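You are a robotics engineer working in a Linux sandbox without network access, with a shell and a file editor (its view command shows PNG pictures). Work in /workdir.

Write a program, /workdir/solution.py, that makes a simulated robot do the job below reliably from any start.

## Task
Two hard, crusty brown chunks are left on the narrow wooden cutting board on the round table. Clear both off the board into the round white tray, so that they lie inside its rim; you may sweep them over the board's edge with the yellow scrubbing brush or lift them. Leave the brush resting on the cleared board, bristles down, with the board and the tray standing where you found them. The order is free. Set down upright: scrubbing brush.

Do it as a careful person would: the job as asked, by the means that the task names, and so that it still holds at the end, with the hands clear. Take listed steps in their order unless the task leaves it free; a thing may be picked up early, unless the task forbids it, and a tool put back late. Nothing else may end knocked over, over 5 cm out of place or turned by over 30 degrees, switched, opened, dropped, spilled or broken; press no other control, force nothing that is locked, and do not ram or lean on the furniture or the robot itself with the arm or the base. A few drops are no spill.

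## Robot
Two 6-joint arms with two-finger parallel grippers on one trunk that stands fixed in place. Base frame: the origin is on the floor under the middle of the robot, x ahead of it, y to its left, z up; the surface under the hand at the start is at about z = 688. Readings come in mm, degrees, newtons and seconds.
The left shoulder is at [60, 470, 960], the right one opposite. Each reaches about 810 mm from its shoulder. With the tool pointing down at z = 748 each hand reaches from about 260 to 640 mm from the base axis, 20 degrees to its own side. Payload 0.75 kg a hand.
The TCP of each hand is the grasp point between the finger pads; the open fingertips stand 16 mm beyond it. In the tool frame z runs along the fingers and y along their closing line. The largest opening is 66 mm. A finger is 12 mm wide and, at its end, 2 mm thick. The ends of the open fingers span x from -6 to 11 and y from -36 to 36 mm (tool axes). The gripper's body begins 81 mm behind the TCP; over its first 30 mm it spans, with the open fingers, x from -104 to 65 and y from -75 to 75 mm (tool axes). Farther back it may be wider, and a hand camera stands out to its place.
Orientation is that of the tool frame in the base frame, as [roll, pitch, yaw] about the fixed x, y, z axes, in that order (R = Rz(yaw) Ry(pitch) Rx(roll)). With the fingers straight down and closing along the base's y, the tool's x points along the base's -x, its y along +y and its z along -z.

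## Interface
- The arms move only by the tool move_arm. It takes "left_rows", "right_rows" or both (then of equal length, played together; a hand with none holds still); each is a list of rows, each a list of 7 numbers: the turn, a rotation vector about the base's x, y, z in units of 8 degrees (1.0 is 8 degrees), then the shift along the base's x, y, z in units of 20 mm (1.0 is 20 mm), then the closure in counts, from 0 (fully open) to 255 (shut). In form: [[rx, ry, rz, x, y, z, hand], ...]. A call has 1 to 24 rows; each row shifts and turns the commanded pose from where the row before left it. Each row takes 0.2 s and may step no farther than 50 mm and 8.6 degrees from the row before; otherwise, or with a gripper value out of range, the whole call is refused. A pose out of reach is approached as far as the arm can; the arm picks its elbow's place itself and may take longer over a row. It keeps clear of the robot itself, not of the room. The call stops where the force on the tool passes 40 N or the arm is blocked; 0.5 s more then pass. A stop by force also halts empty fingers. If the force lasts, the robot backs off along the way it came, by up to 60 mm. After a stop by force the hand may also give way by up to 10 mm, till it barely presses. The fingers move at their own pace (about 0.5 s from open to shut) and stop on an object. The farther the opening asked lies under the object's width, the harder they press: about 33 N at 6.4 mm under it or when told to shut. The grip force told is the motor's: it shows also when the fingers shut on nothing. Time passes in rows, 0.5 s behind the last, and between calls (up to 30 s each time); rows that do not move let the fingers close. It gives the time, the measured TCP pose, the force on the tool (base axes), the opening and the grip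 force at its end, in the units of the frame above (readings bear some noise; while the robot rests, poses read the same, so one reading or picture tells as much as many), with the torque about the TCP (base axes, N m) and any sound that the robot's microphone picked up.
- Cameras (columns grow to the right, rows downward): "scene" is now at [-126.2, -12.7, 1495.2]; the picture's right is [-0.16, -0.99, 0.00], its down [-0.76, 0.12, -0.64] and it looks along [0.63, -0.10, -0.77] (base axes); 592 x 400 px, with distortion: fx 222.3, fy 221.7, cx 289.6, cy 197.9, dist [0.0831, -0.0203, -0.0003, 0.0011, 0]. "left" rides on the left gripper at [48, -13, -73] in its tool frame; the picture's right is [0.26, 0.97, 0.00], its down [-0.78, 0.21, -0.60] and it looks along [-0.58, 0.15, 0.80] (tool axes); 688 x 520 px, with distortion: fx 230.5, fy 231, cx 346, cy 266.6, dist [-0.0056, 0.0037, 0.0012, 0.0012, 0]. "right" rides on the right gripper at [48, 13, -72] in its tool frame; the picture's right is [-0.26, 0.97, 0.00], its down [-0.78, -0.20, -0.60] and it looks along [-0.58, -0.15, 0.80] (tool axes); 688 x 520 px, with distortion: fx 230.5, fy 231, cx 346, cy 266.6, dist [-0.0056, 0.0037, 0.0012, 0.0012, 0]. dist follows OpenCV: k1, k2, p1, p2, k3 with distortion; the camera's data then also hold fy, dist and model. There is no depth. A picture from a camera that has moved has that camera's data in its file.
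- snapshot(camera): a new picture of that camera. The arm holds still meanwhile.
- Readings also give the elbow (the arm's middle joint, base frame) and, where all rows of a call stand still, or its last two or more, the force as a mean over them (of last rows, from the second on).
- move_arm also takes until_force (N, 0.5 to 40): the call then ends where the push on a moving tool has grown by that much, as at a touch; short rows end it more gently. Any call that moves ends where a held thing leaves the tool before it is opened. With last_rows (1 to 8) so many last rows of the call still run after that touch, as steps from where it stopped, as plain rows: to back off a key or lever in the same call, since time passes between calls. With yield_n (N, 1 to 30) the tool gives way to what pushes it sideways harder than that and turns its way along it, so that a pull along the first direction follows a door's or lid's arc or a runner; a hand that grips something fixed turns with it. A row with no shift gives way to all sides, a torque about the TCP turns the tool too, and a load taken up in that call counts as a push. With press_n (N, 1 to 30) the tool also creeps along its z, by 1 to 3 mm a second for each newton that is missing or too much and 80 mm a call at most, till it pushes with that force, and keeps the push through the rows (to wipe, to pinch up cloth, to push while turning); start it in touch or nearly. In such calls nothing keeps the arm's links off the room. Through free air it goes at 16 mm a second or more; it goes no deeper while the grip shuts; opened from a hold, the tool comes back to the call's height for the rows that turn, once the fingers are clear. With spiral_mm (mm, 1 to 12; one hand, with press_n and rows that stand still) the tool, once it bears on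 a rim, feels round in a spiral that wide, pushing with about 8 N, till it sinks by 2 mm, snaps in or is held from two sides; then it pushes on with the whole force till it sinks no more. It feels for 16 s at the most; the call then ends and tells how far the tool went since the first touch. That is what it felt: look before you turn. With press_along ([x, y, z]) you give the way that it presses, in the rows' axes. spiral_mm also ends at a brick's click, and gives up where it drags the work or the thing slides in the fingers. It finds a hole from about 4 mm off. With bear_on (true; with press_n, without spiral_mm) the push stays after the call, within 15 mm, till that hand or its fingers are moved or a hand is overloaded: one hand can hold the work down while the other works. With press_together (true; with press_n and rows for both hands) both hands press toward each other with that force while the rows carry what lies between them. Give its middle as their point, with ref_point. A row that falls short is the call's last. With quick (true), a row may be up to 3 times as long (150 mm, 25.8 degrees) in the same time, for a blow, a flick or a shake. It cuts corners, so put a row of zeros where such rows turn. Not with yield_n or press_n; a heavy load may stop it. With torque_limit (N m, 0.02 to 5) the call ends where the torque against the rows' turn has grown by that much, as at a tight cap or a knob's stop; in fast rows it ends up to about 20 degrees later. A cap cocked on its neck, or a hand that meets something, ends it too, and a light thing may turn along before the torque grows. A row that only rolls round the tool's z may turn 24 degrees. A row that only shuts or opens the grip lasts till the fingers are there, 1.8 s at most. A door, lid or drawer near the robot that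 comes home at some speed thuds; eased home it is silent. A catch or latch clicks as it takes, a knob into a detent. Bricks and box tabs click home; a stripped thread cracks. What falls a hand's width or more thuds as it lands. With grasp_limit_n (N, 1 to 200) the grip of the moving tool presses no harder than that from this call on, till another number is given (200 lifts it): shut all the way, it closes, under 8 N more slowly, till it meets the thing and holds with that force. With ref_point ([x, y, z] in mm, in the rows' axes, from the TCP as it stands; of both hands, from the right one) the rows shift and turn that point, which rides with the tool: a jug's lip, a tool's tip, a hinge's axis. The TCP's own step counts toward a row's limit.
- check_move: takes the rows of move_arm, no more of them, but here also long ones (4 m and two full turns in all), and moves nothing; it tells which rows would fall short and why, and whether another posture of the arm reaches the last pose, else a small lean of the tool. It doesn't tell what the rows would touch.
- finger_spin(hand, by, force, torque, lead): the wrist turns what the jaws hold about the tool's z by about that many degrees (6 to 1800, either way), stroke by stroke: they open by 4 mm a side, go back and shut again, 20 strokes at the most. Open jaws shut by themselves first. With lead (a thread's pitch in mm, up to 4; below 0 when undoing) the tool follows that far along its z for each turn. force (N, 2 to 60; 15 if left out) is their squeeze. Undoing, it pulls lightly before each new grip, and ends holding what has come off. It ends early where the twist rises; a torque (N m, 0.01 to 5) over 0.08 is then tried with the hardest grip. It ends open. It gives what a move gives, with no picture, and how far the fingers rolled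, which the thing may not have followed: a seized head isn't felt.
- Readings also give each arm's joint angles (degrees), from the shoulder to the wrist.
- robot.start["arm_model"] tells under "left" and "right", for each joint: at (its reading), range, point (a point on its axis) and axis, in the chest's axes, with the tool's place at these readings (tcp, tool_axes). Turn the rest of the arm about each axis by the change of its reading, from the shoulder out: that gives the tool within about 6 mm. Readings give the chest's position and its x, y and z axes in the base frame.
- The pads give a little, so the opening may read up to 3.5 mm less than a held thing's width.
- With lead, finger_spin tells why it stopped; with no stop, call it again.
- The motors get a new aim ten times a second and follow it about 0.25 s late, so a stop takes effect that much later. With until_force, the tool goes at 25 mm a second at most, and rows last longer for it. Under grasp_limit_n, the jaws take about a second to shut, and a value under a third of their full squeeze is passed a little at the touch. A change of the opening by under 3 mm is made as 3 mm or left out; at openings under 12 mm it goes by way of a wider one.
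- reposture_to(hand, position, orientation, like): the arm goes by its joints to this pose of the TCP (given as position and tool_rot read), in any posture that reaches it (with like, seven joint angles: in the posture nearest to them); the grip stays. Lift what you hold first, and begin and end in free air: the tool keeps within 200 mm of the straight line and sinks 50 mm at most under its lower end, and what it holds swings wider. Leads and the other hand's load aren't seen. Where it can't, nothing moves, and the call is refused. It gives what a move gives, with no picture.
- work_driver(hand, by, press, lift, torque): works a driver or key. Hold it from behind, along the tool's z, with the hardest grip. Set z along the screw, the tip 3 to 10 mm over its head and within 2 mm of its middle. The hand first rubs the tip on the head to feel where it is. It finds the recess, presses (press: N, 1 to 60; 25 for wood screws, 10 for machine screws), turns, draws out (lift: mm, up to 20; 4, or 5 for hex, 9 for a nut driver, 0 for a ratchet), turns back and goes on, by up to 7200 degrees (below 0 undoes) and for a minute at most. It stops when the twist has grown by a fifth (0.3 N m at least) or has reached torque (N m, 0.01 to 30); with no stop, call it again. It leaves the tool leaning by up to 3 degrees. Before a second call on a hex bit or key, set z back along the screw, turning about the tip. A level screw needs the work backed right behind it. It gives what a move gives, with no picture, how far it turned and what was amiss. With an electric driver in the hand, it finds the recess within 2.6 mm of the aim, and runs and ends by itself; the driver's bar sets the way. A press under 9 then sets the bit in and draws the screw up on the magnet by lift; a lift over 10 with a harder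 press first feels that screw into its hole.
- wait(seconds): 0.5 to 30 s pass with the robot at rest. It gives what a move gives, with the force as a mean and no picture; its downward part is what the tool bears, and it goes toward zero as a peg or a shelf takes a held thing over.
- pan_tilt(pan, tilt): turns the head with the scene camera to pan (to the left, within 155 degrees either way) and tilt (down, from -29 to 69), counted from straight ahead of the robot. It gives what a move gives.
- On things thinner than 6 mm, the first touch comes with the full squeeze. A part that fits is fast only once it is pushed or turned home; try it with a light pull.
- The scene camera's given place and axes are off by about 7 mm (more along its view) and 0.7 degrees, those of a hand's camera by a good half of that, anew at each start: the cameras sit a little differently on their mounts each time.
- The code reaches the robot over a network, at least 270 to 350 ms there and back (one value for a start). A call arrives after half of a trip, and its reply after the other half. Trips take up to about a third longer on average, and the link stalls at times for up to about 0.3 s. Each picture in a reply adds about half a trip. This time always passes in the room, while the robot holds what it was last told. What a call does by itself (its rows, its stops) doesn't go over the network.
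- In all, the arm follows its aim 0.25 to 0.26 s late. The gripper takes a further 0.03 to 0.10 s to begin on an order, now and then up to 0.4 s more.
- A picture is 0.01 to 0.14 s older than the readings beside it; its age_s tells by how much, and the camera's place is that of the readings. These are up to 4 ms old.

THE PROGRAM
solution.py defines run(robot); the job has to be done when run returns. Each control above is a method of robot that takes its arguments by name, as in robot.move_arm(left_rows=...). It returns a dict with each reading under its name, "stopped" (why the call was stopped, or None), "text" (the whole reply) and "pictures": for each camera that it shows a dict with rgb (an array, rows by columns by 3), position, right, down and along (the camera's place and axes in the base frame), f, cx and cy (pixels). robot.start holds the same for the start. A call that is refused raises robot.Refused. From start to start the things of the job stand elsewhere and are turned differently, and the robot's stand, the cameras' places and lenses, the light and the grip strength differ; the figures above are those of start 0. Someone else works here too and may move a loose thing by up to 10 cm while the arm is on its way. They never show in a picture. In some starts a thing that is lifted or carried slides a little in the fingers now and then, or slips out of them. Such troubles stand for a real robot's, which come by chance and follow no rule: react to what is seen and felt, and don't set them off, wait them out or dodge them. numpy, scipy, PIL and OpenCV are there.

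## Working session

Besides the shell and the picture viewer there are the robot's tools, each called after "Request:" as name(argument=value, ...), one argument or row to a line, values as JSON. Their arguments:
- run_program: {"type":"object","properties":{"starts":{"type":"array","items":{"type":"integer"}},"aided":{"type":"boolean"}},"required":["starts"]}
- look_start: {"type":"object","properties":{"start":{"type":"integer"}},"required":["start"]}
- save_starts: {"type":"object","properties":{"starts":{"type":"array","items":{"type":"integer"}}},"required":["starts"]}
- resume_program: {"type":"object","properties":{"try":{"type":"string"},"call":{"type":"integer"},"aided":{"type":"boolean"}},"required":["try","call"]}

Start 0 reads:
clock: 0.0
left_position: [345.0, 80.7, 1033.0]
left_tool_rot: [179.3, -0.4, 179.9]
left_wrist_force: [-0.8, 1.1, -0.2]
left_wrist_torque: [0.02, 0.01, -0.03]
left_finger_gap: 66.1
left_grasp_force: 0.1
left_joint angles: [53.8, 26.5, 0.0, 57.6, 0.0, 96.8, 53.7]
left_elbow: [169.9, 318.9, 1201.8]
right_position: [387.1, -222.5, 985.2]
right_tool_rot: [-179.6, -0.4, -179.9]
right_wrist_force: [0.3, 0.1, -0.3]
right_wrist_torque: [0.04, 0.0, 0.0]
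right_finger_gap: 66.1
right_grasp_force: 0.1
right_joint angles: [37.2, 11.4, 0.0, 89.6, 0.0, 79.6, 37.0]
right_elbow: [153.8, -399.1, 1242.0]
chest position: [0.0, -0.1, 959.8]
chest axes: [[1.0, 0.0, 0.0], [0.0, 1.0, 0.0], [0.0, 0.0, 1.0]]
head pan, tilt: [-8.9, 50.4]
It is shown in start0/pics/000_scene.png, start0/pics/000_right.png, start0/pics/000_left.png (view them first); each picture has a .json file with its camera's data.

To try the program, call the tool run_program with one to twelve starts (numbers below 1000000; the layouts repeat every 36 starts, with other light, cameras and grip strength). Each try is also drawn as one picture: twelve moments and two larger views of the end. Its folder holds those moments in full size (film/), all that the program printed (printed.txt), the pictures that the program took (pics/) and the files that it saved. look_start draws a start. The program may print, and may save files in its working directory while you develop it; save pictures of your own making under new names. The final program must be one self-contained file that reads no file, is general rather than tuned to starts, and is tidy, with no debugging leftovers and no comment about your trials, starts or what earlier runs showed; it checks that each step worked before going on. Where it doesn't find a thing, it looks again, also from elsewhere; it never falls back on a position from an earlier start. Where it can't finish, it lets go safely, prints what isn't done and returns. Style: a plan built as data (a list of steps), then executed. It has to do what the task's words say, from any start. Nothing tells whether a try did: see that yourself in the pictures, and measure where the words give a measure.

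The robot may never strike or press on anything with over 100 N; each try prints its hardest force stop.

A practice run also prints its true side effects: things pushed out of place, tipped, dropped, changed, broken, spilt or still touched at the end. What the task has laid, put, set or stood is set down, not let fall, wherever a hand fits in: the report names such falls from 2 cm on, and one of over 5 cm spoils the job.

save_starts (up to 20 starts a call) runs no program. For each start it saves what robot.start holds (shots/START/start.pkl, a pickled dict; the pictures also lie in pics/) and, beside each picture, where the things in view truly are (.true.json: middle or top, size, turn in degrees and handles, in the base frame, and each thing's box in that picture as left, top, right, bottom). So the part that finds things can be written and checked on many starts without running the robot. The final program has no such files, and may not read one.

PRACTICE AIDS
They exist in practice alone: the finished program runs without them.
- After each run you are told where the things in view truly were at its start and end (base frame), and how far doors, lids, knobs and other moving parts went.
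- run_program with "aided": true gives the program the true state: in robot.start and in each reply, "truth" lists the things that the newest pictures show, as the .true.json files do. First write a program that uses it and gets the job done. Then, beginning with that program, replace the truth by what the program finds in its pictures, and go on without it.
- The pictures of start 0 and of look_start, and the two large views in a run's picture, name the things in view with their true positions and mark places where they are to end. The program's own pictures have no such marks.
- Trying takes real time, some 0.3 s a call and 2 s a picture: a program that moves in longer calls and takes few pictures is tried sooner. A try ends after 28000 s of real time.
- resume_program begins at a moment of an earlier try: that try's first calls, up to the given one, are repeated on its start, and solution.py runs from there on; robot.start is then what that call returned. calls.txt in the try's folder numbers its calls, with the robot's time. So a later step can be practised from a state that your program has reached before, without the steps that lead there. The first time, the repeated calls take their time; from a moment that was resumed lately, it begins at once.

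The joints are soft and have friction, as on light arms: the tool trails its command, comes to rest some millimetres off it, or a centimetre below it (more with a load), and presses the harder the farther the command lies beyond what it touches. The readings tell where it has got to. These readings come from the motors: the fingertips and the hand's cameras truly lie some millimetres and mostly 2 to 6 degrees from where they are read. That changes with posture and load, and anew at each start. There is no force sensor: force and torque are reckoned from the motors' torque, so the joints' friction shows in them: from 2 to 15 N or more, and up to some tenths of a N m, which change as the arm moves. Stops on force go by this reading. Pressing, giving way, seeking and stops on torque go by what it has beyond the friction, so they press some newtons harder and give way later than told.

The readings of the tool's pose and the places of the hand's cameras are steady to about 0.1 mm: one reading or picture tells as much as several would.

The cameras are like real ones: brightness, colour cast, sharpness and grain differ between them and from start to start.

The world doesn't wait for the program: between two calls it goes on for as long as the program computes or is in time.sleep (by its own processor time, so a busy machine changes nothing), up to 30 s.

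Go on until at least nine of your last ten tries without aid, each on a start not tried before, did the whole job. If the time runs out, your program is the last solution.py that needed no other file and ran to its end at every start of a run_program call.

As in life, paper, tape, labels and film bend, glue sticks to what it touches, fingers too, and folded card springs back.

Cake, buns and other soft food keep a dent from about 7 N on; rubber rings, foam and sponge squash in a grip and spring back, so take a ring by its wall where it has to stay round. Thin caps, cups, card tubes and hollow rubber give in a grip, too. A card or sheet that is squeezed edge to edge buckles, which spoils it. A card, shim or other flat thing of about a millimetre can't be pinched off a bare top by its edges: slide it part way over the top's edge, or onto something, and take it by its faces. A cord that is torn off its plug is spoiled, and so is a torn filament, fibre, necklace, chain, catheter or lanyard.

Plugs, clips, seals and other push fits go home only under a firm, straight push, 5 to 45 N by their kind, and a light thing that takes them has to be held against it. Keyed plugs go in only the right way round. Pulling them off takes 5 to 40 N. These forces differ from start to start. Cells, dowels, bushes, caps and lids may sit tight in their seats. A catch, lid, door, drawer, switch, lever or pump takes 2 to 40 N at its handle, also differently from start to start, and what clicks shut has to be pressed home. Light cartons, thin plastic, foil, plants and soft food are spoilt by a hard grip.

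```bash
cd /workdir; ls -laR . | head -50; cat start0/pics/*.json; nproc; python3 -V; pip list 2>/dev/null
```

```text
.:
total 16
drwxr-xr-x  4 agent agent 4096 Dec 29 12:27 .
drwxr-xr-x 22 root  root  4096 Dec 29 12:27 ..
drwxr-xr-x  2 agent agent 4096 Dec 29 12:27 pics
drwxr-xr-x  3 agent agent 4096 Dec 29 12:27 start0

./pics:
total 8
drwxr-xr-x 2 agent agent 4096 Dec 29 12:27 .
drwxr-xr-x 4 agent agent 4096 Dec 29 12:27 ..

./start0:
total 12
drwxr-xr-x 3 agent agent 4096 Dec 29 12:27 .
drwxr-xr-x 4 agent agent 4096 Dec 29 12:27 ..
drwxr-xr-x 2 agent agent 4096 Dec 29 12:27 pics

./start0/pics:
total 1268
drwxr-xr-x 2 agent agent   4096 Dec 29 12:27 .
drwxr-xr-x 3 agent agent   4096 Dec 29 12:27 ..
-rw-r--r-- 1 agent agent    272 Jan  1  1970 000_left.json
-rw-r--r-- 1 agent agent 435091 Jan  1  1970 000_left.png
-rw-r--r-- 1 agent agent    276 Jan  1  1970 000_right.json
-rw-r--r-- 1 agent agent 473832 Jan  1  1970 000_right.png
-rw-r--r-- 1 agent agent    276 Jan  1  1970 000_scene.json
-rw-r--r-- 1 agent agent 364363 Jan  1  1970 000_scene.png
{"position": [297.8, 67.1, 1106.0], "right": [-0.2555, 0.9667, 0.0149], "down": [0.7807, 0.1972, 0.593], "along": [0.5704, 0.1631, -0.8051], "f": 230.5, "cx": 346.0, "cy": 266.6, "fy": 231.0, "dist": [-0.0056, 0.0037, 0.0012, 0.0012, 0], "model": "radial", "age_s": 0.085}{"position": [339.1, -209.8, 1058.3], "right": [0.2531, 0.9674, -0.0086], "down": [0.7812, -0.199, 0.5917], "along": [0.5707, -0.1566, -0.8061], "f": 230.5, "cx": 346.0, "cy": 266.6, "fy": 231.0, "dist": [-0.0056, 0.0037, 0.0012, 0.0012, 0], "model": "radial", "age_s": 0.086}{"position": [-126.2, -12.7, 1495.2], "right": [-0.1553, -0.9879, 0.0], "down": [-0.7617, 0.1197, -0.6368], "along": [0.6291, -0.0989, -0.771], "f": 222.3, "cx": 289.6, "cy": 197.9, "fy":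 221.7, "dist": [0.0831, -0.0203, -0.0003, 0.0011, 0], "model": "radial", "age_s": 0.068}2
Python 3.13.15
```

View /workdir/start0/pics/000_scene.png

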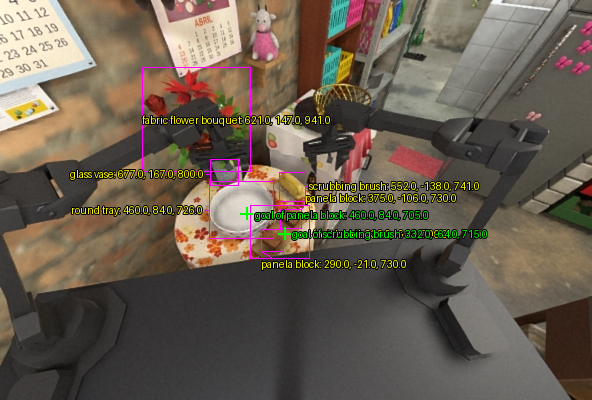

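View /workdir/start0/pics/000_right.png

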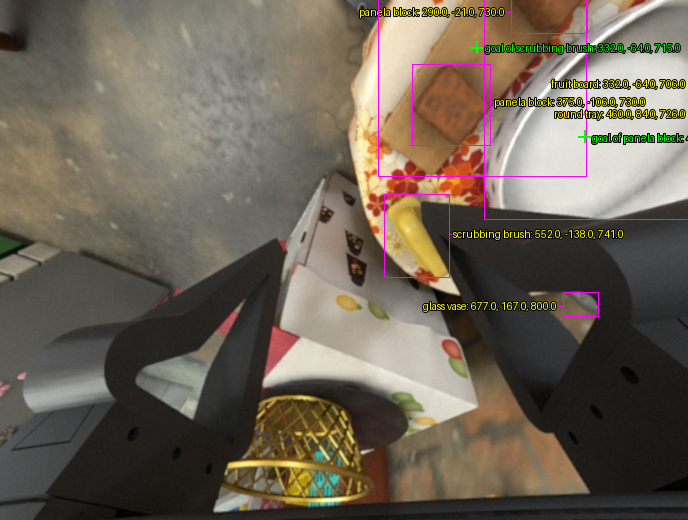

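View /workdir/start0/pics/000_left.png

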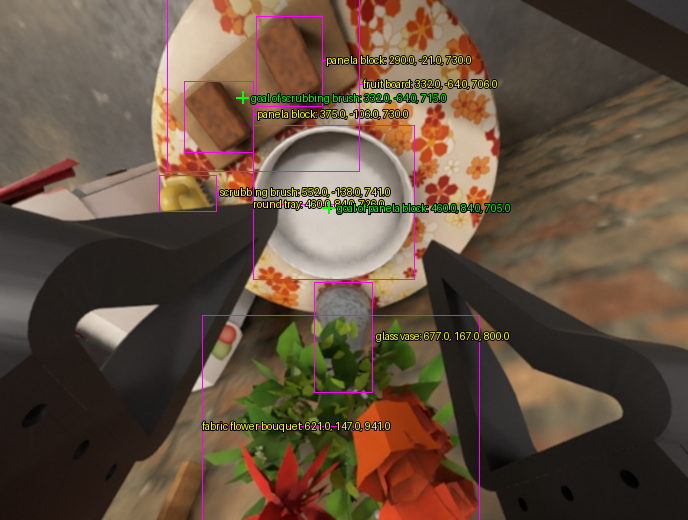

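Request:
save_starts(
  starts=[0,1,2,3,4,5,6,7,8,9,10,11,12,13,14,15,16,17,18,19],
)

```text
shots/0: start.pkl, pics/000_scene.true.json, pics/000_right.true.json, pics/000_left.true.json
shots/1: start.pkl, pics/000_scene.true.json, pics/000_right.true.json, pics/000_left.true.json
shots/2: start.pkl, pics/000_scene.true.json, pics/000_right.true.json, pics/000_left.true.json
shots/3: start.pkl, pics/000_scene.true.json, pics/000_right.true.json, pics/000_left.true.json
shots/4: start.pkl, pics/000_scene.true.json, pics/000_right.true.json, pics/000_left.true.json
shots/5: start.pkl, pics/000_scene.true.json, pics/000_right.true.json, pics/000_left.true.json
shots/6: start.pkl, pics/000_scene.true.json, pics/000_right.true.json, pics/000_left.true.json
shots/7: start.pkl, pics/000_scene.true.json, pics/000_right.true.json, pics/000_left.true.json
shots/8: start.pkl, pics/000_scene.true.json, pics/000_right.true.json, pics/000_left.true.json
start 9: the simulator could not run this start; take another
shots/10: start.pkl, pics/000_scene.true.json, pics/000_right.true.json, pics/000_left.true.json
shots/11: start.pkl, pics/000_scene.true.json, pics/000_right.true.json, pics/000_left.true.json
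shots/12: start.pkl, pics/000_scene.true.json, pics/000_right.true.json, pics/000_left.true.json
shots/13: start.pkl, pics/000_scene.true.json, pics/000_right.true.json, pics/000_left.true.json
shots/14: start.pkl, pics/000_scene.true.json, pics/000_right.true.json, pics/000_left.true.json
shots/15: start.pkl, pics/000_scene.true.json, pics/000_right.true.json, pics/000_left.true.json
start 16: the simulator could not run this start; take another
shots/17: start.pkl, pics/000_scene.true.json, pics/000_right.true.json, pics/000_left.true.json
shots/18: start.pkl, pics/000_scene.true.json, pics/000_right.true.json, pics/000_left.true.json
shots/19: start.pkl, pics/000_scene.true.json, pics/000_right.true.json, pics/000_left.true.json
```

```bash
cd /workdir; ls shots/0 shots/0/pics; cat shots/0/pics/000_scene.true.json; python3 -c "
import pickle
d=pickle.load(open('shots/0/start.pkl','rb'))
for k,v in d.items():
    if k=='pictures':
        for c,p in v.items(): print(c,{a:(b if a!='rgb' else b.shape) for a,b in p.items()})
    else: print(k,':',v)
"; python3 -c "import cv2,scipy,numpy;print(cv2.__version__,scipy.__version__,numpy.__version__)"; python3 -c "import matplotlib"
```

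```text
shots/0:
pics
start.pkl

shots/0/pics:
000_left.json
000_left.png
000_left.true.json
000_right.json
000_right.png
000_right.true.json
000_scene.json
000_scene.png
000_scene.true.json
{"time_s": 0.0, "things": [{"name": "panela block", "centre": [375.0, -106.0, 730.0], "size": [70.0, 50.0, 35.0], "yaw": -135.0, "tilt": 1, "foot_top_z": [712.0, 747.0], "box": [280, 209, 301, 228]}, {"name": "coffee tray", "top": [460.0, 84.0, 705.0], "size": [185.0, 185.0], "yaw": -135.0}, {"name": "panela block", "centre": [290.0, -21.0, 730.0], "size": [70.0, 50.0, 35.0], "yaw": -135.0, "tilt": 1, "foot_top_z": [712.0, 747.0], "box": [261, 229, 283, 251]}, {"name": "scrubbing brush", "centre": [552.0, -138.0, 741.0], "size": [163.0, 63.0, 84.0], "yaw": 27.0, "tilt": 0, "foot_top_z": [699.0, 783.0], "handles": [[544.0, -142.0, 774.0]], "box": [279, 172, 305, 201]}, {"name": "fruit board", "centre": [332.0, -64.0, 706.0], "size": [260.0, 100.0, 12.0], "yaw": -45.0, "tilt": 1, "foot_top_z": [699.0, 713.0], "box": [250, 205, 309, 258]}, {"name": "fabric flower bouquet", "centre": [621.0, 147.0, 941.0], "size": [248.0, 312.0, 473.0], "yaw": -134.0, "tilt": 5, "foot_top_z": [689.0, 1193.0], "box": [142, 67, 250, 171]}, {"name": "round tray", "centre": [460.0, 84.0, 726.0], "size": [262.0, 257.0, 52.0], "yaw": -135.0, "tilt": 0, "foot_top_z": [699.0, 752.0], "box": [209, 181, 273, 238]}, {"name": "glass vase", "centre": [677.0, 167.0, 800.0], "size": [132.0, 126.0, 201.0], "yaw": -135.0, "tilt": 1, "foot_top_z": [699.0, 902.0], "box": [210, 159, 238, 185]}]}stopped : None
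text : clock: 0.0
left_position: [345.0, 80.7, 1033.0]
left_tool_rot: [179.3, -0.4, 179.9]
left_wrist_force: [-0.8, 1.1, -0.2]
left_wrist_torque: [0.02, 0.01, -0.03]
left_finger_gap: 66.1
left_grasp_force: 0.1
left_joint angles: [53.8, 26.5, 0.0, 57.6, 0.0, 96.8, 53.7]
left_elbow: [169.9, 318.9, 1201.8]
right_position: [387.1, -222.5, 985.2]
right_tool_rot: [-179.6, -0.4, -179.9]
right_wrist_force: [0.3, 0.1, -0.3]
right_wrist_torque: [0.04, 0.0, 0.0]
right_finger_gap: 66.1
right_grasp_force: 0.1
right_joint angles: [37.2, 11.4, 0.0, 89.6, 0.0, 79.6, 37.0]
right_elbow: [153.8, -399.1, 1242.0]
chest position: [0.0, -0.1, 959.8]
chest axes: [[1.0, 0.0, 0.0], [0.0, 1.0, 0.0], [0.0, 0.0, 1.0]]
head pan, tilt: [-8.9, 50.4]
clock : 0.0
left_position : [345.0, 80.7, 1033.0]
left_tool_rot : [179.3, -0.4, 179.9]
left_wrist_force : [-0.8, 1.1, -0.2]
left_wrist_torque : [0.02, 0.01, -0.03]
left_finger_gap : 66.1
left_grasp_force : 0.1
left_joint angles : [53.8, 26.5, 0.0, 57.6, 0.0, 96.8, 53.7]
left_elbow : [169.9, 318.9, 1201.8]
right_position : [387.1, -222.5, 985.2]
right_tool_rot : [-179.6, -0.4, -179.9]
right_wrist_force : [0.3, 0.1, -0.3]
right_wrist_torque : [0.04, 0.0, 0.0]
right_finger_gap : 66.1
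right_grasp_force : 0.1
right_joint angles : [37.2, 11.4, 0.0, 89.6, 0.0, 79.6, 37.0]
right_elbow : [153.8, -399.1, 1242.0]
chest position : [0.0, -0.1, 959.8]
chest axes : [[1.0, 0.0, 0.0], [0.0, 1.0, 0.0], [0.0, 0.0, 1.0]]
head pan, tilt : [-8.9, 50.4]
scene {'position': array([-126.2,  -12.7, 1495.2]), 'right': array([-0.1553, -0.9879,  0.    ]), 'down': array([-0.7617,  0.1197, -0.6368]), 'along': array([ 0.6291, -0.0989, -0.771 ]), 'f': 222.3, 'cx': 289.6, 'cy': 197.9, 'fy': 221.7, 'dist': array([ 0.0831, -0.0203, -0.0003,  0.0011,  0.    ]), 'model': 'radial', 'age_s': 0.068, 'rgb': (400, 592, 3)}
right {'position': array([ 339.1, -209.8, 1058.3]), 'right': array([ 0.2531,  0.9674, -0.0086]), 'down': array([ 0.7812, -0.199 ,  0.5917]), 'along': array([ 0.5707, -0.1566, -0.8061]), 'f': 230.5, 'cx': 346.0, 'cy': 266.6, 'fy': 231.0, 'dist': array([-0.0056,  0.0037,  0.0012,  0.0012,  0.    ]), 'model': 'radial', 'age_s': 0.086, 'rgb': (520, 688, 3)}
left {'position': array([ 297.8,   67.1, 1106. ]), 'right': array([-0.2555,  0.9667,  0.0149]), 'down': array([0.7807, 0.1972, 0.593 ]), 'along': array([ 0.5704,  0.1631, -0.8051]), 'f': 230.5, 'cx': 346.0, 'cy': 266.6, 'fy': 231.0, 'dist': array([-0.0056,  0.0037,  0.0012,  0.0012,  0.    ]), 'model': 'radial', 'age_s': 0.085, 'rgb': (520, 688, 3)}
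arm_model : {'left': {'at': [53.79, 26.46, 0.0, 57.64, -0.05, 96.78, 53.68], 'range': [[-175.0, 175.0], [-104.0, 70.0], [0.0, 0.0], [2.0, 178.0], [-175.0, 175.0], [-105.0, 126.0], [-175.0, 175.0]], 'point': [[60.0, 470.0, -48.1], [60.0, 470.0, 0.0], [60.0, 470.0, 0.0], [170.5, 319.1, 242.0], [288.0, 158.6, 262.6], [346.7, 78.3, 272.9], [345.9, 79.7, 168.1]], 'axis': [[0.0, 0.0, -1.0], [0.8069, 0.5907, 0.0], [0.0, 0.0, 0.0], [0.8069, 0.5907, 0.0], [-0.5876, 0.8026, -0.1028], [0.8068, 0.5908, 0.0008], [0.0084, -0.0129, 0.9999]], 'slides': [False, False, False, False, False, False, False], 'tcp': [345.1, 80.9, 73.1], 'tool_axes': [[-1.0, 0.001, 0.0076], [0.0011, 0.9999, 0.0129], [-0.0076, 0.0129, -0.9999]]}, 'right': {'at': [37.16, 11.44, 0.0, 89.59, -0.03, 79.6, 36.98], 'range': [[-175.0, 175.0], [-104.0, 70.0], [0.0, 0.0], [2.0, 178.0], [-175.0, 175.0], [-105.0, 126.0], [-175.0, 175.0]], 'point': [[60.0, -470.0, -48.0], [60.0, -470.0, 0.0], [60.0, -470.0, 0.0], [153.9, -398.8, 282.2], [310.4, -280.2, 244.0], [388.6, -220.9, 224.9], [387.7, -221.7, 120.1]], 'axis': [[0.0, 0.0, 1.0], [-0.6041, 0.7969, 0.0], [0.0, 0.0, 0.0], [-0.6041, 0.7969, 0.0], [0.7822, 0.5929, -0.1912], [-0.6042, 0.7969, -0.0005], [-0.0083, -0.007, -0.9999]], 'slides': [False, False, False, False, False, False, False], 'tcp': [387.0, -222.3, 25.1], 'tool_axes': [[-1.0, -0.0024, 0.0075], [-0.0024, 1.0, -0.0069], [-0.0075, -0.007, -0.9999]]}}
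4.12.0 1.16.1 2.3.5Traceback (most recent call last):
  File "<string>", line 1, in <module>
    import matplotlib
ModuleNotFoundError: No module named 'matplotlib'
```

Request:
save_starts(
  starts=[20,21,22,23,24,25,26,27,28,29,30,31,32,33,34,35,45,52],
)

```text
shots/20: start.pkl, pics/000_scene.true.json, pics/000_right.true.json, pics/000_left.true.json
shots/21: start.pkl, pics/000_scene.true.json, pics/000_right.true.json, pics/000_left.true.json
shots/22: start.pkl, pics/000_scene.true.json, pics/000_right.true.json, pics/000_left.true.json
shots/23: start.pkl, pics/000_scene.true.json, pics/000_right.true.json, pics/000_left.true.json
shots/24: start.pkl, pics/000_scene.true.json, pics/000_right.true.json, pics/000_left.true.json
shots/25: start.pkl, pics/000_scene.true.json, pics/000_right.true.json, pics/000_left.true.json
shots/26: start.pkl, pics/000_scene.true.json, pics/000_right.true.json, pics/000_left.true.json
shots/27: start.pkl, pics/000_scene.true.json, pics/000_right.true.json, pics/000_left.true.json
shots/28: start.pkl, pics/000_scene.true.json, pics/000_right.true.json, pics/000_left.true.json
shots/29: start.pkl, pics/000_scene.true.json, pics/000_right.true.json, pics/000_left.true.json
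shots/30: start.pkl, pics/000_scene.true.json, pics/000_right.true.json, pics/000_left.true.json
shots/31: start.pkl, pics/000_scene.true.json, pics/000_right.true.json, pics/000_left.true.json
shots/32: start.pkl, pics/000_scene.true.json, pics/000_right.true.json, pics/000_left.true.json
shots/33: start.pkl, pics/000_scene.true.json, pics/000_right.true.json, pics/000_left.true.json
shots/34: start.pkl, pics/000_scene.true.json, pics/000_right.true.json, pics/000_left.true.json
shots/35: start.pkl, pics/000_scene.true.json, pics/000_right.true.json, pics/000_left.true.json
shots/45: start.pkl, pics/000_scene.true.json, pics/000_right.true.json, pics/000_left.true.json
start 52: the simulator could not run this start; take another
```

```bash
cd /workdir; cat > ov.py <<'E'
import pickle,json,glob,os,numpy as np
from PIL import Image,ImageDraw
S=sorted(int(os.path.basename(p)) for p in glob.glob('shots/*') if os.path.exists(p+'/start.pkl'))
for s in S:
    d=pickle.load(open(f'shots/{s}/start.pkl','rb'))
    th={}
    for c in ['scene','left','right']:
        for t in json.load(open(f'shots/{s}/pics/000_{c}.true.json'))['things']:
            th[(t['name'],tuple(t.get('centre',t.get('top'))))]=t
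    print('==',s,d['left_position'],d['right_position'],d['head pan, tilt'],d['chest position'],d['pictures']['scene']['position'],d['pictures']['scene']['f'],d['pictures']['scene']['rgb'].shape,d['pictures']['left']['f'],d['pictures']['left']['rgb'].shape)
    for k,t in sorted(th.items()):
        print('   ',k[0][:10],[int(x) for x in k[1]],[int(x) for x in t['size']],t['yaw'],t.get('foot_top_z'),t.get('handles',''))
E
python3 ov.py | head -190
```

```text
== 0 [345.0, 80.7, 1033.0] [387.1, -222.5, 985.2] [-8.9, 50.4] [0.0, -0.1, 959.8] [-126.2  -12.7 1495.2] 222.3 (400, 592, 3) 230.5 (520, 688, 3)
    coffee tra [460, 84, 705] [185, 185] -135.0 None 
    fabric flo [621, 147, 941] [248, 312, 473] -134.0 [689.0, 1193.0] 
    fruit boar [332, -64, 706] [260, 100, 12] -45.0 [699.0, 713.0] 
    glass vase [677, 167, 800] [132, 126, 201] -135.0 [699.0, 902.0] 
    panela blo [290, -21, 730] [70, 50, 35] -135.0 [712.0, 747.0] 
    panela blo [375, -106, 730] [70, 50, 35] -135.0 [712.0, 747.0] 
    round tray [460, 84, 726] [262, 257, 52] -135.0 [699.0, 752.0] 
    scrubbing  [552, -138, 741] [163, 63, 84] 27.0 [699.0, 783.0] [[544.0, -142.0, 774.0]]
== 1 [347.4, 69.2, 1027.9] [353.6, -223.5, 1057.3] [-16.9, 49.8] [-0.2, 0.2, 960.0] [-128.1  -24.  1496.2] 244.9 (400, 592, 3) 230.5 (520, 688, 3)
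    coffee tra [460, 84, 705] [185, 185] -135.0 None 
    fabric flo [621, 147, 941] [248, 312, 473] -134.0 [689.0, 1193.0] 
    fruit boar [332, -64, 706] [260, 100, 12] -45.0 [699.0, 713.0] 
    glass vase [677, 168, 800] [132, 126, 201] -135.0 [699.0, 902.0] 
    panela blo [290, -21, 730] [70, 50, 35] -135.0 [712.0, 747.0] 
    panela blo [375, -106, 730] [70, 50, 35] -135.0 [712.0, 747.0] 
    round tray [460, 84, 726] [262, 257, 52] -135.0 [699.0, 752.0] 
    scrubbing  [553, -116, 741] [163, 63, 84] 41.0 [699.0, 783.0] [[546.0, -122.0, 774.0]]
== 2 [277.8, 83.7, 1060.5] [307.4, -175.2, 1064.9] [-1.1, 59.7] [0.1, 0.0, 959.9] [-1.3600e+02 -1.4000e+00  1.4828e+03] 226.2 (400, 592, 3) 230.5 (520, 688, 3)
    coffee tra [460, 84, 705] [185, 185] -135.0 None 
    fabric flo [621, 147, 941] [248, 312, 473] -134.0 [689.0, 1193.0] 
    fruit boar [332, -64, 706] [260, 100, 12] -45.0 [699.0, 713.0] 
    panela blo [290, -21, 730] [70, 50, 35] -135.0 [712.0, 747.0] 
    panela blo [375, -106, 730] [70, 50, 35] -135.0 [712.0, 747.0] 
    round tray [460, 84, 726] [262, 257, 52] -135.0 [699.0, 752.0] 
    scrubbing  [571, -125, 742] [163, 63, 84] -54.0 [699.0, 785.0] [[566.0, -117.0, 775.0]]
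== 3 [343.3, 87.4, 1018.4] [429.8, -286.2, 1011.7] [5.3, 44.7] [-0.2, 0.2, 959.9] [-120.     8.1 1503.7] 237.2 (400, 592, 3) 230.5 (520, 688, 3)
    coffee tra [495, 48, 705] [185, 185] -135.0 None 
    fabric flo [656, 112, 941] [248, 312, 473] -134.0 [689.0, 1193.0] 
    fruit boar [368, -99, 706] [260, 100, 12] -45.0 [699.0, 713.0] 
    glass vase [713, 132, 800] [132, 126, 201] -135.0 [699.0, 902.0] 
    panela blo [325, -56, 730] [70, 50, 35] -135.0 [712.0, 747.0] 
    panela blo [410, -141, 730] [70, 50, 35] -135.0 [712.0, 747.0] 
    round tray [495, 48, 726] [262, 257, 52] -135.0 [699.0, 752.0] 
    scrubbing  [592, -163, 741] [163, 63, 84] -122.0 [699.0, 783.0] [[597.0, -155.0, 774.0]]
== 4 [342.2, 90.6, 993.0] [449.9, -367.7, 999.2] [-24.6, 55.1] [-0.1, 0.0, 960.2] [-137.3  -31.9 1488.7] 223.3 (400, 592, 3) 230.5 (520, 688, 3)
    coffee tra [531, 13, 705] [185, 185] -135.0 None 
    fabric flo [692, 77, 941] [248, 312, 473] -134.0 [689.0, 1193.0] 
    fruit boar [403, -134, 706] [260, 100, 12] -45.0 [699.0, 713.0] 
    panela blo [361, -92, 730] [70, 50, 35] -135.0 [712.0, 747.0] 
    panela blo [446, -177, 730] [70, 50, 35] -135.0 [712.0, 747.0] 
    round tray [531, 13, 726] [262, 257, 52] -135.0 [699.0, 752.0] 
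    scrubbing  [620, -192, 741] [163, 63, 84] 42.0 [699.0, 783.0] [[613.0, -198.0, 774.0]]
== 5 [346.1, 76.9, 1031.2] [408.1, -315.8, 1059.2] [7.7, 51.9] [0.0, 0.0, 960.0] [-127.6   10.7 1493.1] 228.4 (400, 592, 3) 230.5 (520, 688, 3)
    coffee tra [495, 48, 705] [185, 185] -135.0 None 
    fabric flo [656, 112, 941] [248, 312, 473] -134.0 [689.0, 1193.0] 
    fruit boar [368, -99, 706] [260, 100, 12] -45.0 [699.0, 713.0] 
    panela blo [325, -56, 730] [70, 50, 35] -135.0 [712.0, 747.0] 
    panela blo [410, -141, 730] [70, 50, 35] -135.0 [712.0, 747.0] 
    round tray [495, 48, 726] [262, 257, 52] -135.0 [699.0, 752.0] 
    scrubbing  [586, -153, 741] [163, 63, 84] 39.0 [699.0, 783.0] [[578.0, -159.0, 774.0]]
== 6 [346.6, 69.3, 973.6] [359.1, -214.7, 1033.3] [7.9, 47.7] [0.3, 0.1, 960.0] [-123.3   11.7 1499.2] 237.4 (400, 592, 3) 230.5 (520, 688, 3)
    coffee tra [495, 48, 705] [185, 185] -135.0 None 
    fabric flo [656, 112, 941] [248, 312, 473] -134.0 [689.0, 1193.0] 
    fruit boar [368, -99, 706] [260, 100, 12] -45.0 [699.0, 713.0] 
    glass vase [713, 132, 800] [132, 126, 201] -135.0 [699.0, 902.0] 
    panela blo [325, -56, 730] [70, 50, 35] -135.0 [712.0, 747.0] 
    panela blo [410, -141, 730] [70, 50, 35] -135.0 [712.0, 747.0] 
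    round tray [495, 48, 726] [262, 257, 52] -135.0 [699.0, 752.0] 
    scrubbing  [583, -160, 741] [163, 63, 84] -135.0 [699.0, 783.0] [[590.0, -153.0, 774.0]]
== 7 [354.5, 19.3, 1027.6] [432.7, -358.2, 1030.5] [-24.2, 60.1] [-0.0, -0.1, 960.1] [-142.6  -28.9 1482.3] 277.1 (400, 592, 3) 230.5 (520, 688, 3)
    coffee tra [495, -22, 705] [185, 185] -135.0 None 
    fabric flo [656, 41, 941] [248, 312, 473] -134.0 [689.0, 1193.0] 
    fruit boar [368, -170, 706] [260, 100, 12] -45.0 [699.0, 713.0] 
    glass vase [713, 62, 800] [132, 126, 201] -135.0 [699.0, 902.0] 
    panela blo [325, -127, 730] [70, 50, 35] -135.0 [712.0, 747.0] 
    panela blo [410, -212, 730] [70, 50, 35] -135.0 [712.0, 747.0] 
    round tray [495, -22, 726] [262, 257, 52] -135.0 [699.0, 752.0] 
    scrubbing  [580, -241, 741] [163, 63, 84] -135.0 [699.0, 783.0] [[587.0, -234.0, 774.0]]
== 8 [282.6, 66.0, 1051.4] [345.6, -234.9, 1041.3] [3.4, 46.6] [0.1, -0.1, 959.9] [-121.5    5.  1500.8] 218.0 (400, 592, 3) 230.5 (520, 688, 3)
    coffee tra [531, 13, 705] [185, 185] -135.0 None 
    fabric flo [692, 77, 941] [248, 312, 473] -134.0 [689.0, 1193.0] 
    fruit boar [403, -134, 706] [260, 100, 12] -45.0 [699.0, 713.0] 
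    panela blo [361, -92, 730] [70, 50, 35] -135.0 [712.0, 747.0] 
    panela blo [446, -177, 730] [70, 50, 35] -135.0 [712.0, 747.0] 
    round tray [531, 13, 726] [262, 257, 52] -135.0 [699.0, 752.0] 
    scrubbing  [616, -193, 741] [163, 63, 84] 51.0 [699.0, 783.0] [[610.0, -201.0, 774.0]]
== 10 [351.9, 41.3, 1008.4] [415.3, -364.7, 962.2] [-8.7, 52.3] [0.3, -0.1, 960.0] [-128.1  -12.1 1492.6] 257.4 (400, 592, 3) 230.5 (520, 688, 3)
    coffee tra [460, 13, 705] [185, 185] -135.0 None 
    fabric flo [621, 77, 941] [248, 312, 473] -134.0 [689.0, 1193.0] 
    fruit boar [332, -134, 706] [260, 100, 12] -45.0 [699.0, 713.0] 
    glass vase [677, 97, 800] [132, 126, 201] -135.0 [699.0, 902.0] 
    panela blo [290, -92, 730] [70, 50, 35] -135.0 [712.0, 747.0] 
    panela blo [375, -177, 730] [70, 50, 35] -135.0 [712.0, 747.0] 
    round tray [460, 13, 726] [262, 257, 52] -135.0 [699.0, 752.0] 
    scrubbing  [582, -167, 741] [163, 63, 84] -135.0 [699.0, 783.0] [[589.0, -161.0, 774.0]]
    wicker bas [820, -481, 931] [260, 260, 107] -135.0 [877.0, 984.0] 
== 11 [290.0, 10.2, 1065.0] [387.6, -293.9, 1038.0] [-20.7, 58.4] [-0.0, 0.1, 959.9] [-138.9  -25.7 1484.5] 242.0 (400, 592, 3) 230.5 (520, 688, 3)
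    coffee tra [495, -22, 705] [185, 185] -135.0 None 
    fabric flo [656, 41, 941] [248, 312, 473] -134.0 [689.0, 1193.0] 
    fruit boar [368, -170, 706] [260, 100, 12] -45.0 [699.0, 713.0] 
    panela blo [325, -127, 730] [70, 50, 35] -135.0 [712.0, 747.0] 
    panela blo [410, -212, 730] [70, 50, 35] -135.0 [712.0, 747.0] 
    round tray [495, -22, 726] [262, 257, 52] -135.0 [699.0, 752.0] 
    scrubbing  [618, -203, 741] [163, 63, 84] -135.0 [699.0, 783.0] [[624.0, -196.0, 774.0]]
== 12 [286.6, 45.3, 1040.4] [327.4, -259.5, 1065.2] [-24.1, 55.7] [0.0, 0.1, 960.0] [-137.6  -31.1 1488. ] 266.3 (400, 592, 3) 230.5 (520, 688, 3)
    coffee tra [531, 13, 705] [185, 185] -135.0 None 
    fabric flo [692, 77, 941] [248, 312, 473] -134.0 [689.0, 1193.0] 
    fruit boar [403, -134, 706] [260, 100, 12] -45.0 [699.0, 713.0] 
    panela blo [361, -92, 730] [70, 50, 35] -135.0 [712.0, 747.0] 
    panela blo [446, -177, 730] [70, 50, 35] -135.0 [712.0, 747.0] 
    round tray [531, 13, 726] [262, 257, 52] -135.0 [699.0, 752.0] 
    scrubbing  [620, -189, 741] [163, 63, 84] -122.0 [699.0, 783.0] [[625.0, -181.0, 774.0]]
== 13 [338.6, 103.3, 989.9] [366.0, -202.8, 975.7] [-13.0, 50.2] [-0.0, -0.1, 960.0] [-127.1  -18.5 1495.6] 220.5 (400, 592, 3) 230.5 (520, 688, 3)
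    coffee tra [495, 48, 705] [185, 185] -135.0 None 
    fabric flo [656, 112, 941] [248, 312, 473] -134.0 [689.0, 1193.0] 
    fruit boar [368, -99, 706] [260, 100, 12] -45.0 [699.0, 713.0] 
    glass vase [713, 132, 800] [132, 126, 201] -135.0 [699.0, 902.0] 
    panela blo [325, -56, 730] [70, 50, 35] -135.0 [712.0, 747.0] 
    panela blo [410, -141, 730] [70, 50, 35] -135.0 [712.0, 747.0] 
    round tray [495, 48, 726] [262, 257, 52] -135.0 [699.0, 752.0] 
    scrubbing  [573, -176, 741] [163, 63, 84] 26.0 [699.0, 783.0] [[565.0, -180.0, 774.0]]
== 14 [287.7, 39.3, 1065.5] [386.5, -261.4, 1058.5] [-5.8, 56.6] [-0.1, 0.0, 960.2] [-132.4   -7.6 1486.9] 261.2 (400, 592, 3) 230.5 (520, 688, 3)
    coffee tra [460, 13, 705] [185, 185] -135.0 None 
    fabric flo [621, 77, 941] [248, 312, 473] -134.0 [689.0, 1193.0] 
    fruit boar [332, -134, 706] [260, 100, 12] -45.0 [699.0, 713.0] 
    panela blo [290, -92, 730] [70, 50, 35] -135.0 [712.0, 747.0] 
    panela blo [375, -177, 730] [70, 50, 35] -135.0 [712.0, 747.0] 
    round tray [460, 13, 726] [262, 257, 52] -135.0 [699.0, 752.0] 
    scrubbing  [549, -199, 741] [163, 63, 84] 35.0 [699.0, 783.0] [[542.0, -205.0, 774.0]]
== 15 [352.6, 31.4, 1009.4] [380.9, -306.3, 1067.7] [7.2, 61.8] [-0.1, -0.1, 960.0] [-139.1    8.6 1480.3] 252.4 (400, 592, 3) 230.5 (520, 688, 3)
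    coffee tra [425, 48, 705] [185, 185] -135.0 None 
    fabric flo [585, 112, 941] [248, 312, 473] -134.0 [689.0, 1193.0] 
    fruit boar [297, -99, 706] [260, 100, 12] -45.0 [699.0, 713.0] 
    glass vase [642, 132, 800] [132, 126, 201] -135.0 [699.0, 902.0] 
    panela blo [255, -56, 730] [70, 50, 35] -135.0 [712.0, 747.0] 
    panela blo [340, -141, 730] [70, 50, 35] -135.0 [712.0, 747.0] 
    round tray [425, 48, 726] [262, 257, 52] -135.0 [699.0, 752.0] 
    scrubbing  [521, -159, 741] [163, 63, 84] -135.0 [699.0, 783.0] [[528.0, -152.0, 774.0]]
== 17 [352.0, 35.2, 956.6] [447.8, -286.6, 975.1] [0.2, 55.0] [0.0, 0.1, 959.9] [-1.3020e+02  2.0000e-01  1.4889e+03] 298.3 (400, 592, 3) 230.5 (520, 688, 3)
    coffee tra [531, 13, 705] [185, 185] -135.0 None 
    fabric flo [692, 77, 941] [248, 312, 473] -134.0 [689.0, 1193.0] 
    fruit boar [403, -134, 706] [260, 100, 12] -45.0 [699.0, 713.0] 
    glass vase [748, 97, 800] [132, 126, 201] -135.0 [699.0, 902.0] 
    panela blo [361, -92, 730] [70, 50, 35] -135.0 [712.0, 747.0] 
    panela blo [446, -177, 730] [70, 50, 35] -135.0 [712.0, 747.0] 
    round tray [531, 13, 726] [262, 257, 52] -135.0 [699.0, 752.0] 
    scrubbing  [653, -167, 741] [163, 63, 84] -135.0 [699.0, 783.0] [[660.0, -161.0, 774.0]]
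== 18 [347.0, 70.6, 1010.9] [360.8, -293.0, 1007.0] [11.5, 54.7] [0.1, -0.1, 960.0] [-131.4   15.4 1489.4] 244.3 (400, 592, 3) 230.5 (520, 688, 3)
    coffee tra [425, 48, 705] [185, 185] -135.0 None 
    fabric flo [585, 112, 941] [248, 312, 473] -134.0 [689.0, 1193.0] 
    fruit boar [297, -99, 706] [260, 100, 12] -45.0 [699.0, 713.0] 
    glass vase [642, 132, 800] [132, 126, 201] -135.0 [699.0, 902.0] 
    panela blo [255, -56, 730] [70, 50, 35] -135.0 [712.0, 747.0] 
    panela blo [340, -141, 730] [70, 50, 35] -135.0 [712.0, 747.0] 
    round tray [425, 48, 726] [262, 257, 52] -135.0 [699.0, 752.0] 
    scrubbing  [547, -132, 741] [163, 63, 84] -135.0 [699.0, 783.0] [[553.0, -125.0, 774.0]]
== 19 [277.2, 85.3, 1062.2] [430.4, -287.2, 988.5] [11.8, 62.6] [0.2, 0.1, 960.0] [-141.    13.8 1479.4] 242.2 (400, 592, 3) 230.5 (520, 688, 3)
    coffee tra [495, 48, 705] [185, 185] -135.0 None 
    fabric flo [656, 112, 941] [248, 312, 473] -134.0 [689.0, 1193.0] 
    fruit boar [368, -99, 706] [260, 100, 12] -45.0 [699.0, 713.0] 
    panela blo [325, -56, 730] [70, 50, 35] -135.0 [712.0, 747.0] 
    panela blo [410, -141, 730] [70, 50, 35] -135.0 [712.0, 747.0] 
    round tray [495, 48, 726] [262, 257, 52] -135.0 [699.0, 752.0] 
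    scrubbing  [618, -132, 741] [163, 63, 84] -135.0 [699.0, 783.0] [[624.0, -125.0, 774.0]]
== 20 [284.1, 60.1, 1052.3] [312.6, -167.0, 1065.9] [14.0, 52.4] [-0.2, -0.0, 960.0] [-129.7   19.2 1492.4] 252.9 (400, 592, 3) 230.5 (520, 688, 3)
    coffee tra [460, 84, 705] [185, 185] -135.0 None 
    fabric flo [621, 147, 941] [248, 312, 473] -134.0 [689.0, 1193.0] 
    fruit boar [332, -64, 706] [260, 100, 12] -45.0 [699.0, 713.0] 
    panela blo [290, -21, 730] [70, 50, 35] -135.0 [712.0, 747.0] 
    panela blo [375, -106, 730] [70, 50, 35] -135.0 [712.0, 747.0] 
    round tray [460, 84, 726] [262, 257, 52] -135.0 [699.0, 752.0] 
    scrubbing  [582, -96, 741] [163, 63, 84] -135.0 [699.0, 783.0] [[589.0, -90.0, 774.0]]
== 21 [285.2, 53.4, 1066.2] [458.8, -331.5, 975.9] [-19.6, 46.2] [0.1, -0.1, 960.0] [-126.   -28.9 1501.4] 289.2 (400, 592, 3) 230.5 (520, 688, 3)
    coffee tra [531, 13, 705] [185, 185] -135.0 None 
    fabric flo [692, 77, 941] [248, 312, 473] -134.0 [689.0, 1193.0] 
    fruit boar [403, -134, 706] [260, 100, 12] -45.0 [699.0, 713.0] 
    panela blo [361, -92, 730] [70, 50, 35] -135.0 [712.0, 747.0] 
    panela blo [446, -177, 730] [70, 50, 35] -135.0 [712.0, 747.0] 
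    round tray [531, 13, 726] [262, 257, 52] -135.0 [699.0, 752.0] 
    scrubbing  [653, -167, 741] [163, 63, 84] -135.0 [699.0, 783.0] [[660.0, -161.0, 774.0]]
== 22 [344.6, 80.7, 992.6] [382.6, -262.0, 1048.2] [6.4, 53.9] [0.1, 0.0, 960.1] [-129.4    8.7 1490.4] 279.0 (400, 592, 3) 230.5 (520, 688, 3)
    coffee tra [425, 48, 705] [185, 185] -135.0 None 
    fabric flo [585, 112, 941] [248, 312, 473] -134.0 [689.0, 1193.0] 
    fruit boar [297, -99, 706] [260, 100, 12] -45.0 [699.0, 713.0] 
    glass vase [642, 132, 800] [132, 126, 201] -135.0 [699.0, 902.0] 
    panela blo [255, -56, 730] [70, 50, 35] -135.0 [712.0, 747.0] 
    panela blo [340, -141, 730] [70, 50, 35] -135.0 [712.0, 747.0] 
    round tray [425, 48, 726] [262, 257, 52] -135.0 [699.0, 752.0] 
    scrubbing  [547, -132, 741] [163, 63, 84] -135.0 [699.0, 783.0] [[553.0, -125.0, 774.0]]
== 23 [342.1, 92.3, 995.8] [305.6, -178.6, 1067.6] [-6.7, 61.8] [0.0, 0.0, 959.9] [-139.    -8.  1480.4] 242.1 (400, 592, 3) 230.5 (520, 688, 3)
    coffee tra [495, 48, 705] [185, 185] -135.0 None 
    fabric flo [656, 112, 941] [248, 312, 473] -134.0 [689.0, 1193.0] 
    fruit boar [368, -99, 706] [260, 100, 12] -45.0 [699.0, 713.0] 
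    glass vase [713, 132, 800] [132, 126, 201] -135.0 [699.0, 902.0] 
    panela blo [325, -56, 730] [70, 50, 35] -135.0 [712.0, 747.0] 
    panela blo [410, -141, 730] [70, 50, 35] -135.0 [712.0, 747.0] 
    round tray [495, 48, 726] [262, 257, 52] -135.0 [699.0, 752.0] 
    scrubbing  [618, -132, 741] [163, 63, 84] -135.0 [699.0, 783.0] [[624.0, -125.0, 774.0]]
== 24 [326.3, 137.5, 975.0] [348.5, -231.5, 1058.1] [-6.5, 59.1] [-0.1, -0.0, 960.0] [-135.5   -8.2 1483.6] 244.7 (400, 592, 3) 230.5 (520, 688, 3)
```

```bash
cd /workdir; mkdir -p v; cat > mont.py <<'E'
import pickle,json,glob,os,numpy as np
from PIL import Image,ImageDraw
S=sorted(int(os.path.basename(p)) for p in glob.glob('shots/*') if os.path.exists(p+'/start.pkl'))
for k in range(0,len(S),12):
    M=Image.new('RGB',(4*480,3*400))
    for i,s in enumerate(S[k:k+12]):
        d=pickle.load(open(f'shots/{s}/start.pkl','rb'))
        p=d['pictures']['scene']
        im=Image.fromarray(p['rgb'])
        cx,cy=p['cx'],p['cy']
        im=im.crop((cx-120,cy-100,cx+120,cy+100)).resize((480,400),Image.BICUBIC)
        ImageDraw.Draw(im).text((5,5),str(s),fill='yellow')
        M.paste(im,(i%4*480,i//4*400))
    M.save(f'v/m{k//12}.png')
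E
python3 mont.py
```

```text
(no output)
```

```bash
cd /workdir; python3 ov.py | tail -n +190 | grep -E "==|board|boar|scrub" | cut -c1-110; python3 ov.py | grep -v "==" | awk '{print $1,$2}' | sort | uniq -c | sort -rn | head -12
```

```text
== 24 [326.3, 137.5, 975.0] [348.5, -231.5, 1058.1] [-6.5, 59.1] [-0.1, -0.0, 960.0] [-135.5   -8.2 1483.6] 24
    fruit boar [332, -64, 706] [260, 100, 12] -45.0 [699.0, 713.0] 
    scrubbing  [582, -96, 741] [163, 63, 84] -135.0 [699.0, 783.0] [[589.0, -90.0, 774.0]]
== 25 [342.6, 90.6, 998.3] [352.5, -225.1, 1063.3] [-10.4, 52.6] [0.0, -0.0, 960.0] [-128.8  -14.4 1492.2] 282
    fruit boar [297, -99, 706] [260, 100, 12] -45.0 [699.0, 713.0] 
    scrubbing  [547, -132, 741] [163, 63, 84] -135.0 [699.0, 783.0] [[554.0, -125.0, 774.0]]
== 26 [343.2, 87.0, 998.2] [369.3, -196.6, 1026.4] [7.6, 61.4] [-0.1, 0.1, 960.0] [-138.7    9.1 1480.8] 254.0
    fruit boar [368, -99, 706] [260, 100, 12] -45.0 [699.0, 713.0] 
    scrubbing  [618, -132, 741] [163, 63, 84] -135.0 [699.0, 783.0] [[624.0, -125.0, 774.0]]
== 27 [334.7, 114.6, 958.8] [320.6, -150.5, 1038.1] [4.5, 52.4] [-0.1, 0.1, 959.9] [-127.6    6.2 1492.4] 291.
    fruit boar [332, -64, 706] [260, 100, 12] -45.0 [699.0, 713.0] 
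    scrubbing  [582, -96, 741] [163, 63, 84] -135.0 [699.0, 783.0] [[589.0, -90.0, 774.0]]
== 28 [285.6, 54.3, 1055.4] [392.8, -269.8, 1027.1] [3.1, 49.1] [0.2, 0.0, 960.0] [-124.     4.5 1497.1] 290.8
    fruit boar [368, -99, 706] [260, 100, 12] -45.0 [699.0, 713.0] 
    scrubbing  [618, -132, 741] [163, 63, 84] -135.0 [699.0, 783.0] [[624.0, -125.0, 774.0]]
== 29 [405.0, 101.5, 966.3] [318.4, -155.0, 1057.7] [-2.6, 51.7] [-0.1, -0.2, 960.2] [-126.6   -3.7 1493.5] 29
    fruit boar [332, -64, 706] [260, 100, 12] -45.0 [699.0, 713.0] 
    scrubbing  [582, -97, 741] [163, 63, 84] -135.0 [699.0, 783.0] [[589.0, -90.0, 774.0]]
== 30 [285.2, 54.2, 1062.1] [371.0, -256.8, 1028.7] [13.1, 61.9] [-0.0, -0.0, 960.0] [-140.5   15.5 1480.2] 22
    fruit boar [368, -99, 706] [260, 100, 12] -45.0 [699.0, 713.0] 
    scrubbing  [618, -132, 741] [163, 63, 84] -135.0 [699.0, 783.0] [[624.0, -125.0, 774.0]]
== 31 [279.5, 77.2, 1057.1] [374.9, -185.2, 1003.7] [-17.7, 52.2] [0.1, 0.0, 959.8] [-130.9  -24.3 1492.7] 254
    fruit boar [332, -64, 706] [260, 100, 12] -45.0 [699.0, 713.0] 
    scrubbing  [582, -97, 741] [163, 63, 84] -135.0 [699.0, 783.0] [[589.0, -90.0, 774.0]]
== 32 [344.8, 80.6, 1029.7] [335.1, -251.0, 1050.8] [-3.1, 55.6] [-0.2, -0.0, 960.0] [-131.    -4.2 1488.2] 22
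    fruit boar [368, -99, 706] [260, 100, 12] -45.0 [699.0, 713.0] 
    scrubbing  [618, -132, 741] [163, 63, 84] -135.0 [699.0, 783.0] [[624.0, -125.0, 774.0]]
== 33 [325.9, 139.4, 1006.7] [367.4, -199.7, 1034.4] [1.1, 45.7] [-0.0, -0.1, 959.9] [-120.5    1.7 1502.2] 22
    fruit boar [332, -64, 706] [260, 100, 12] -45.0 [699.0, 713.0] 
    scrubbing  [582, -97, 741] [163, 63, 84] -135.0 [699.0, 783.0] [[589.0, -90.0, 774.0]]
== 34 [350.9, 50.0, 1030.3] [350.6, -228.6, 1061.3] [-3.1, 53.6] [-0.1, 0.1, 959.9] [-128.7   -4.2 1490.8] 254
    fruit boar [368, -99, 706] [260, 100, 12] -45.0 [699.0, 713.0] 
    scrubbing  [618, -132, 741] [163, 63, 84] -135.0 [699.0, 783.0] [[624.0, -125.0, 774.0]]
== 35 [327.3, 135.6, 970.4] [323.8, -144.2, 1062.5] [-0.3, 60.9] [-0.2, -0.0, 960.2] [-1.3740e+02 -4.0000e-01 
    fruit boar [332, -64, 706] [260, 100, 12] -45.0 [699.0, 713.0] 
    scrubbing  [582, -97, 741] [163, 63, 84] -135.0 [699.0, 783.0] [[589.0, -90.0, 774.0]]
== 45 [351.1, 47.1, 1015.6] [384.8, -293.0, 1009.5] [-11.3, 51.0] [0.1, 0.1, 959.9] [-127.4  -15.9 1494.5] 264
    fruit boar [297, -99, 706] [260, 100, 12] -45.0 [699.0, 713.0] 
    scrubbing  [521, -166, 741] [163, 63, 84] -151.0 [699.0, 783.0] [[529.0, -161.0, 774.0]]
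     70 panela blo
     35 round tray
     35 fruit boar
     35 fabric flo
     35 coffee tra
     21 glass vase
      8 scrubbing [618,
      8 scrubbing [582,
      3 scrubbing [547,
      2 wicker bas
      2 scrubbing [653,
      2 scrubbing [620,
```

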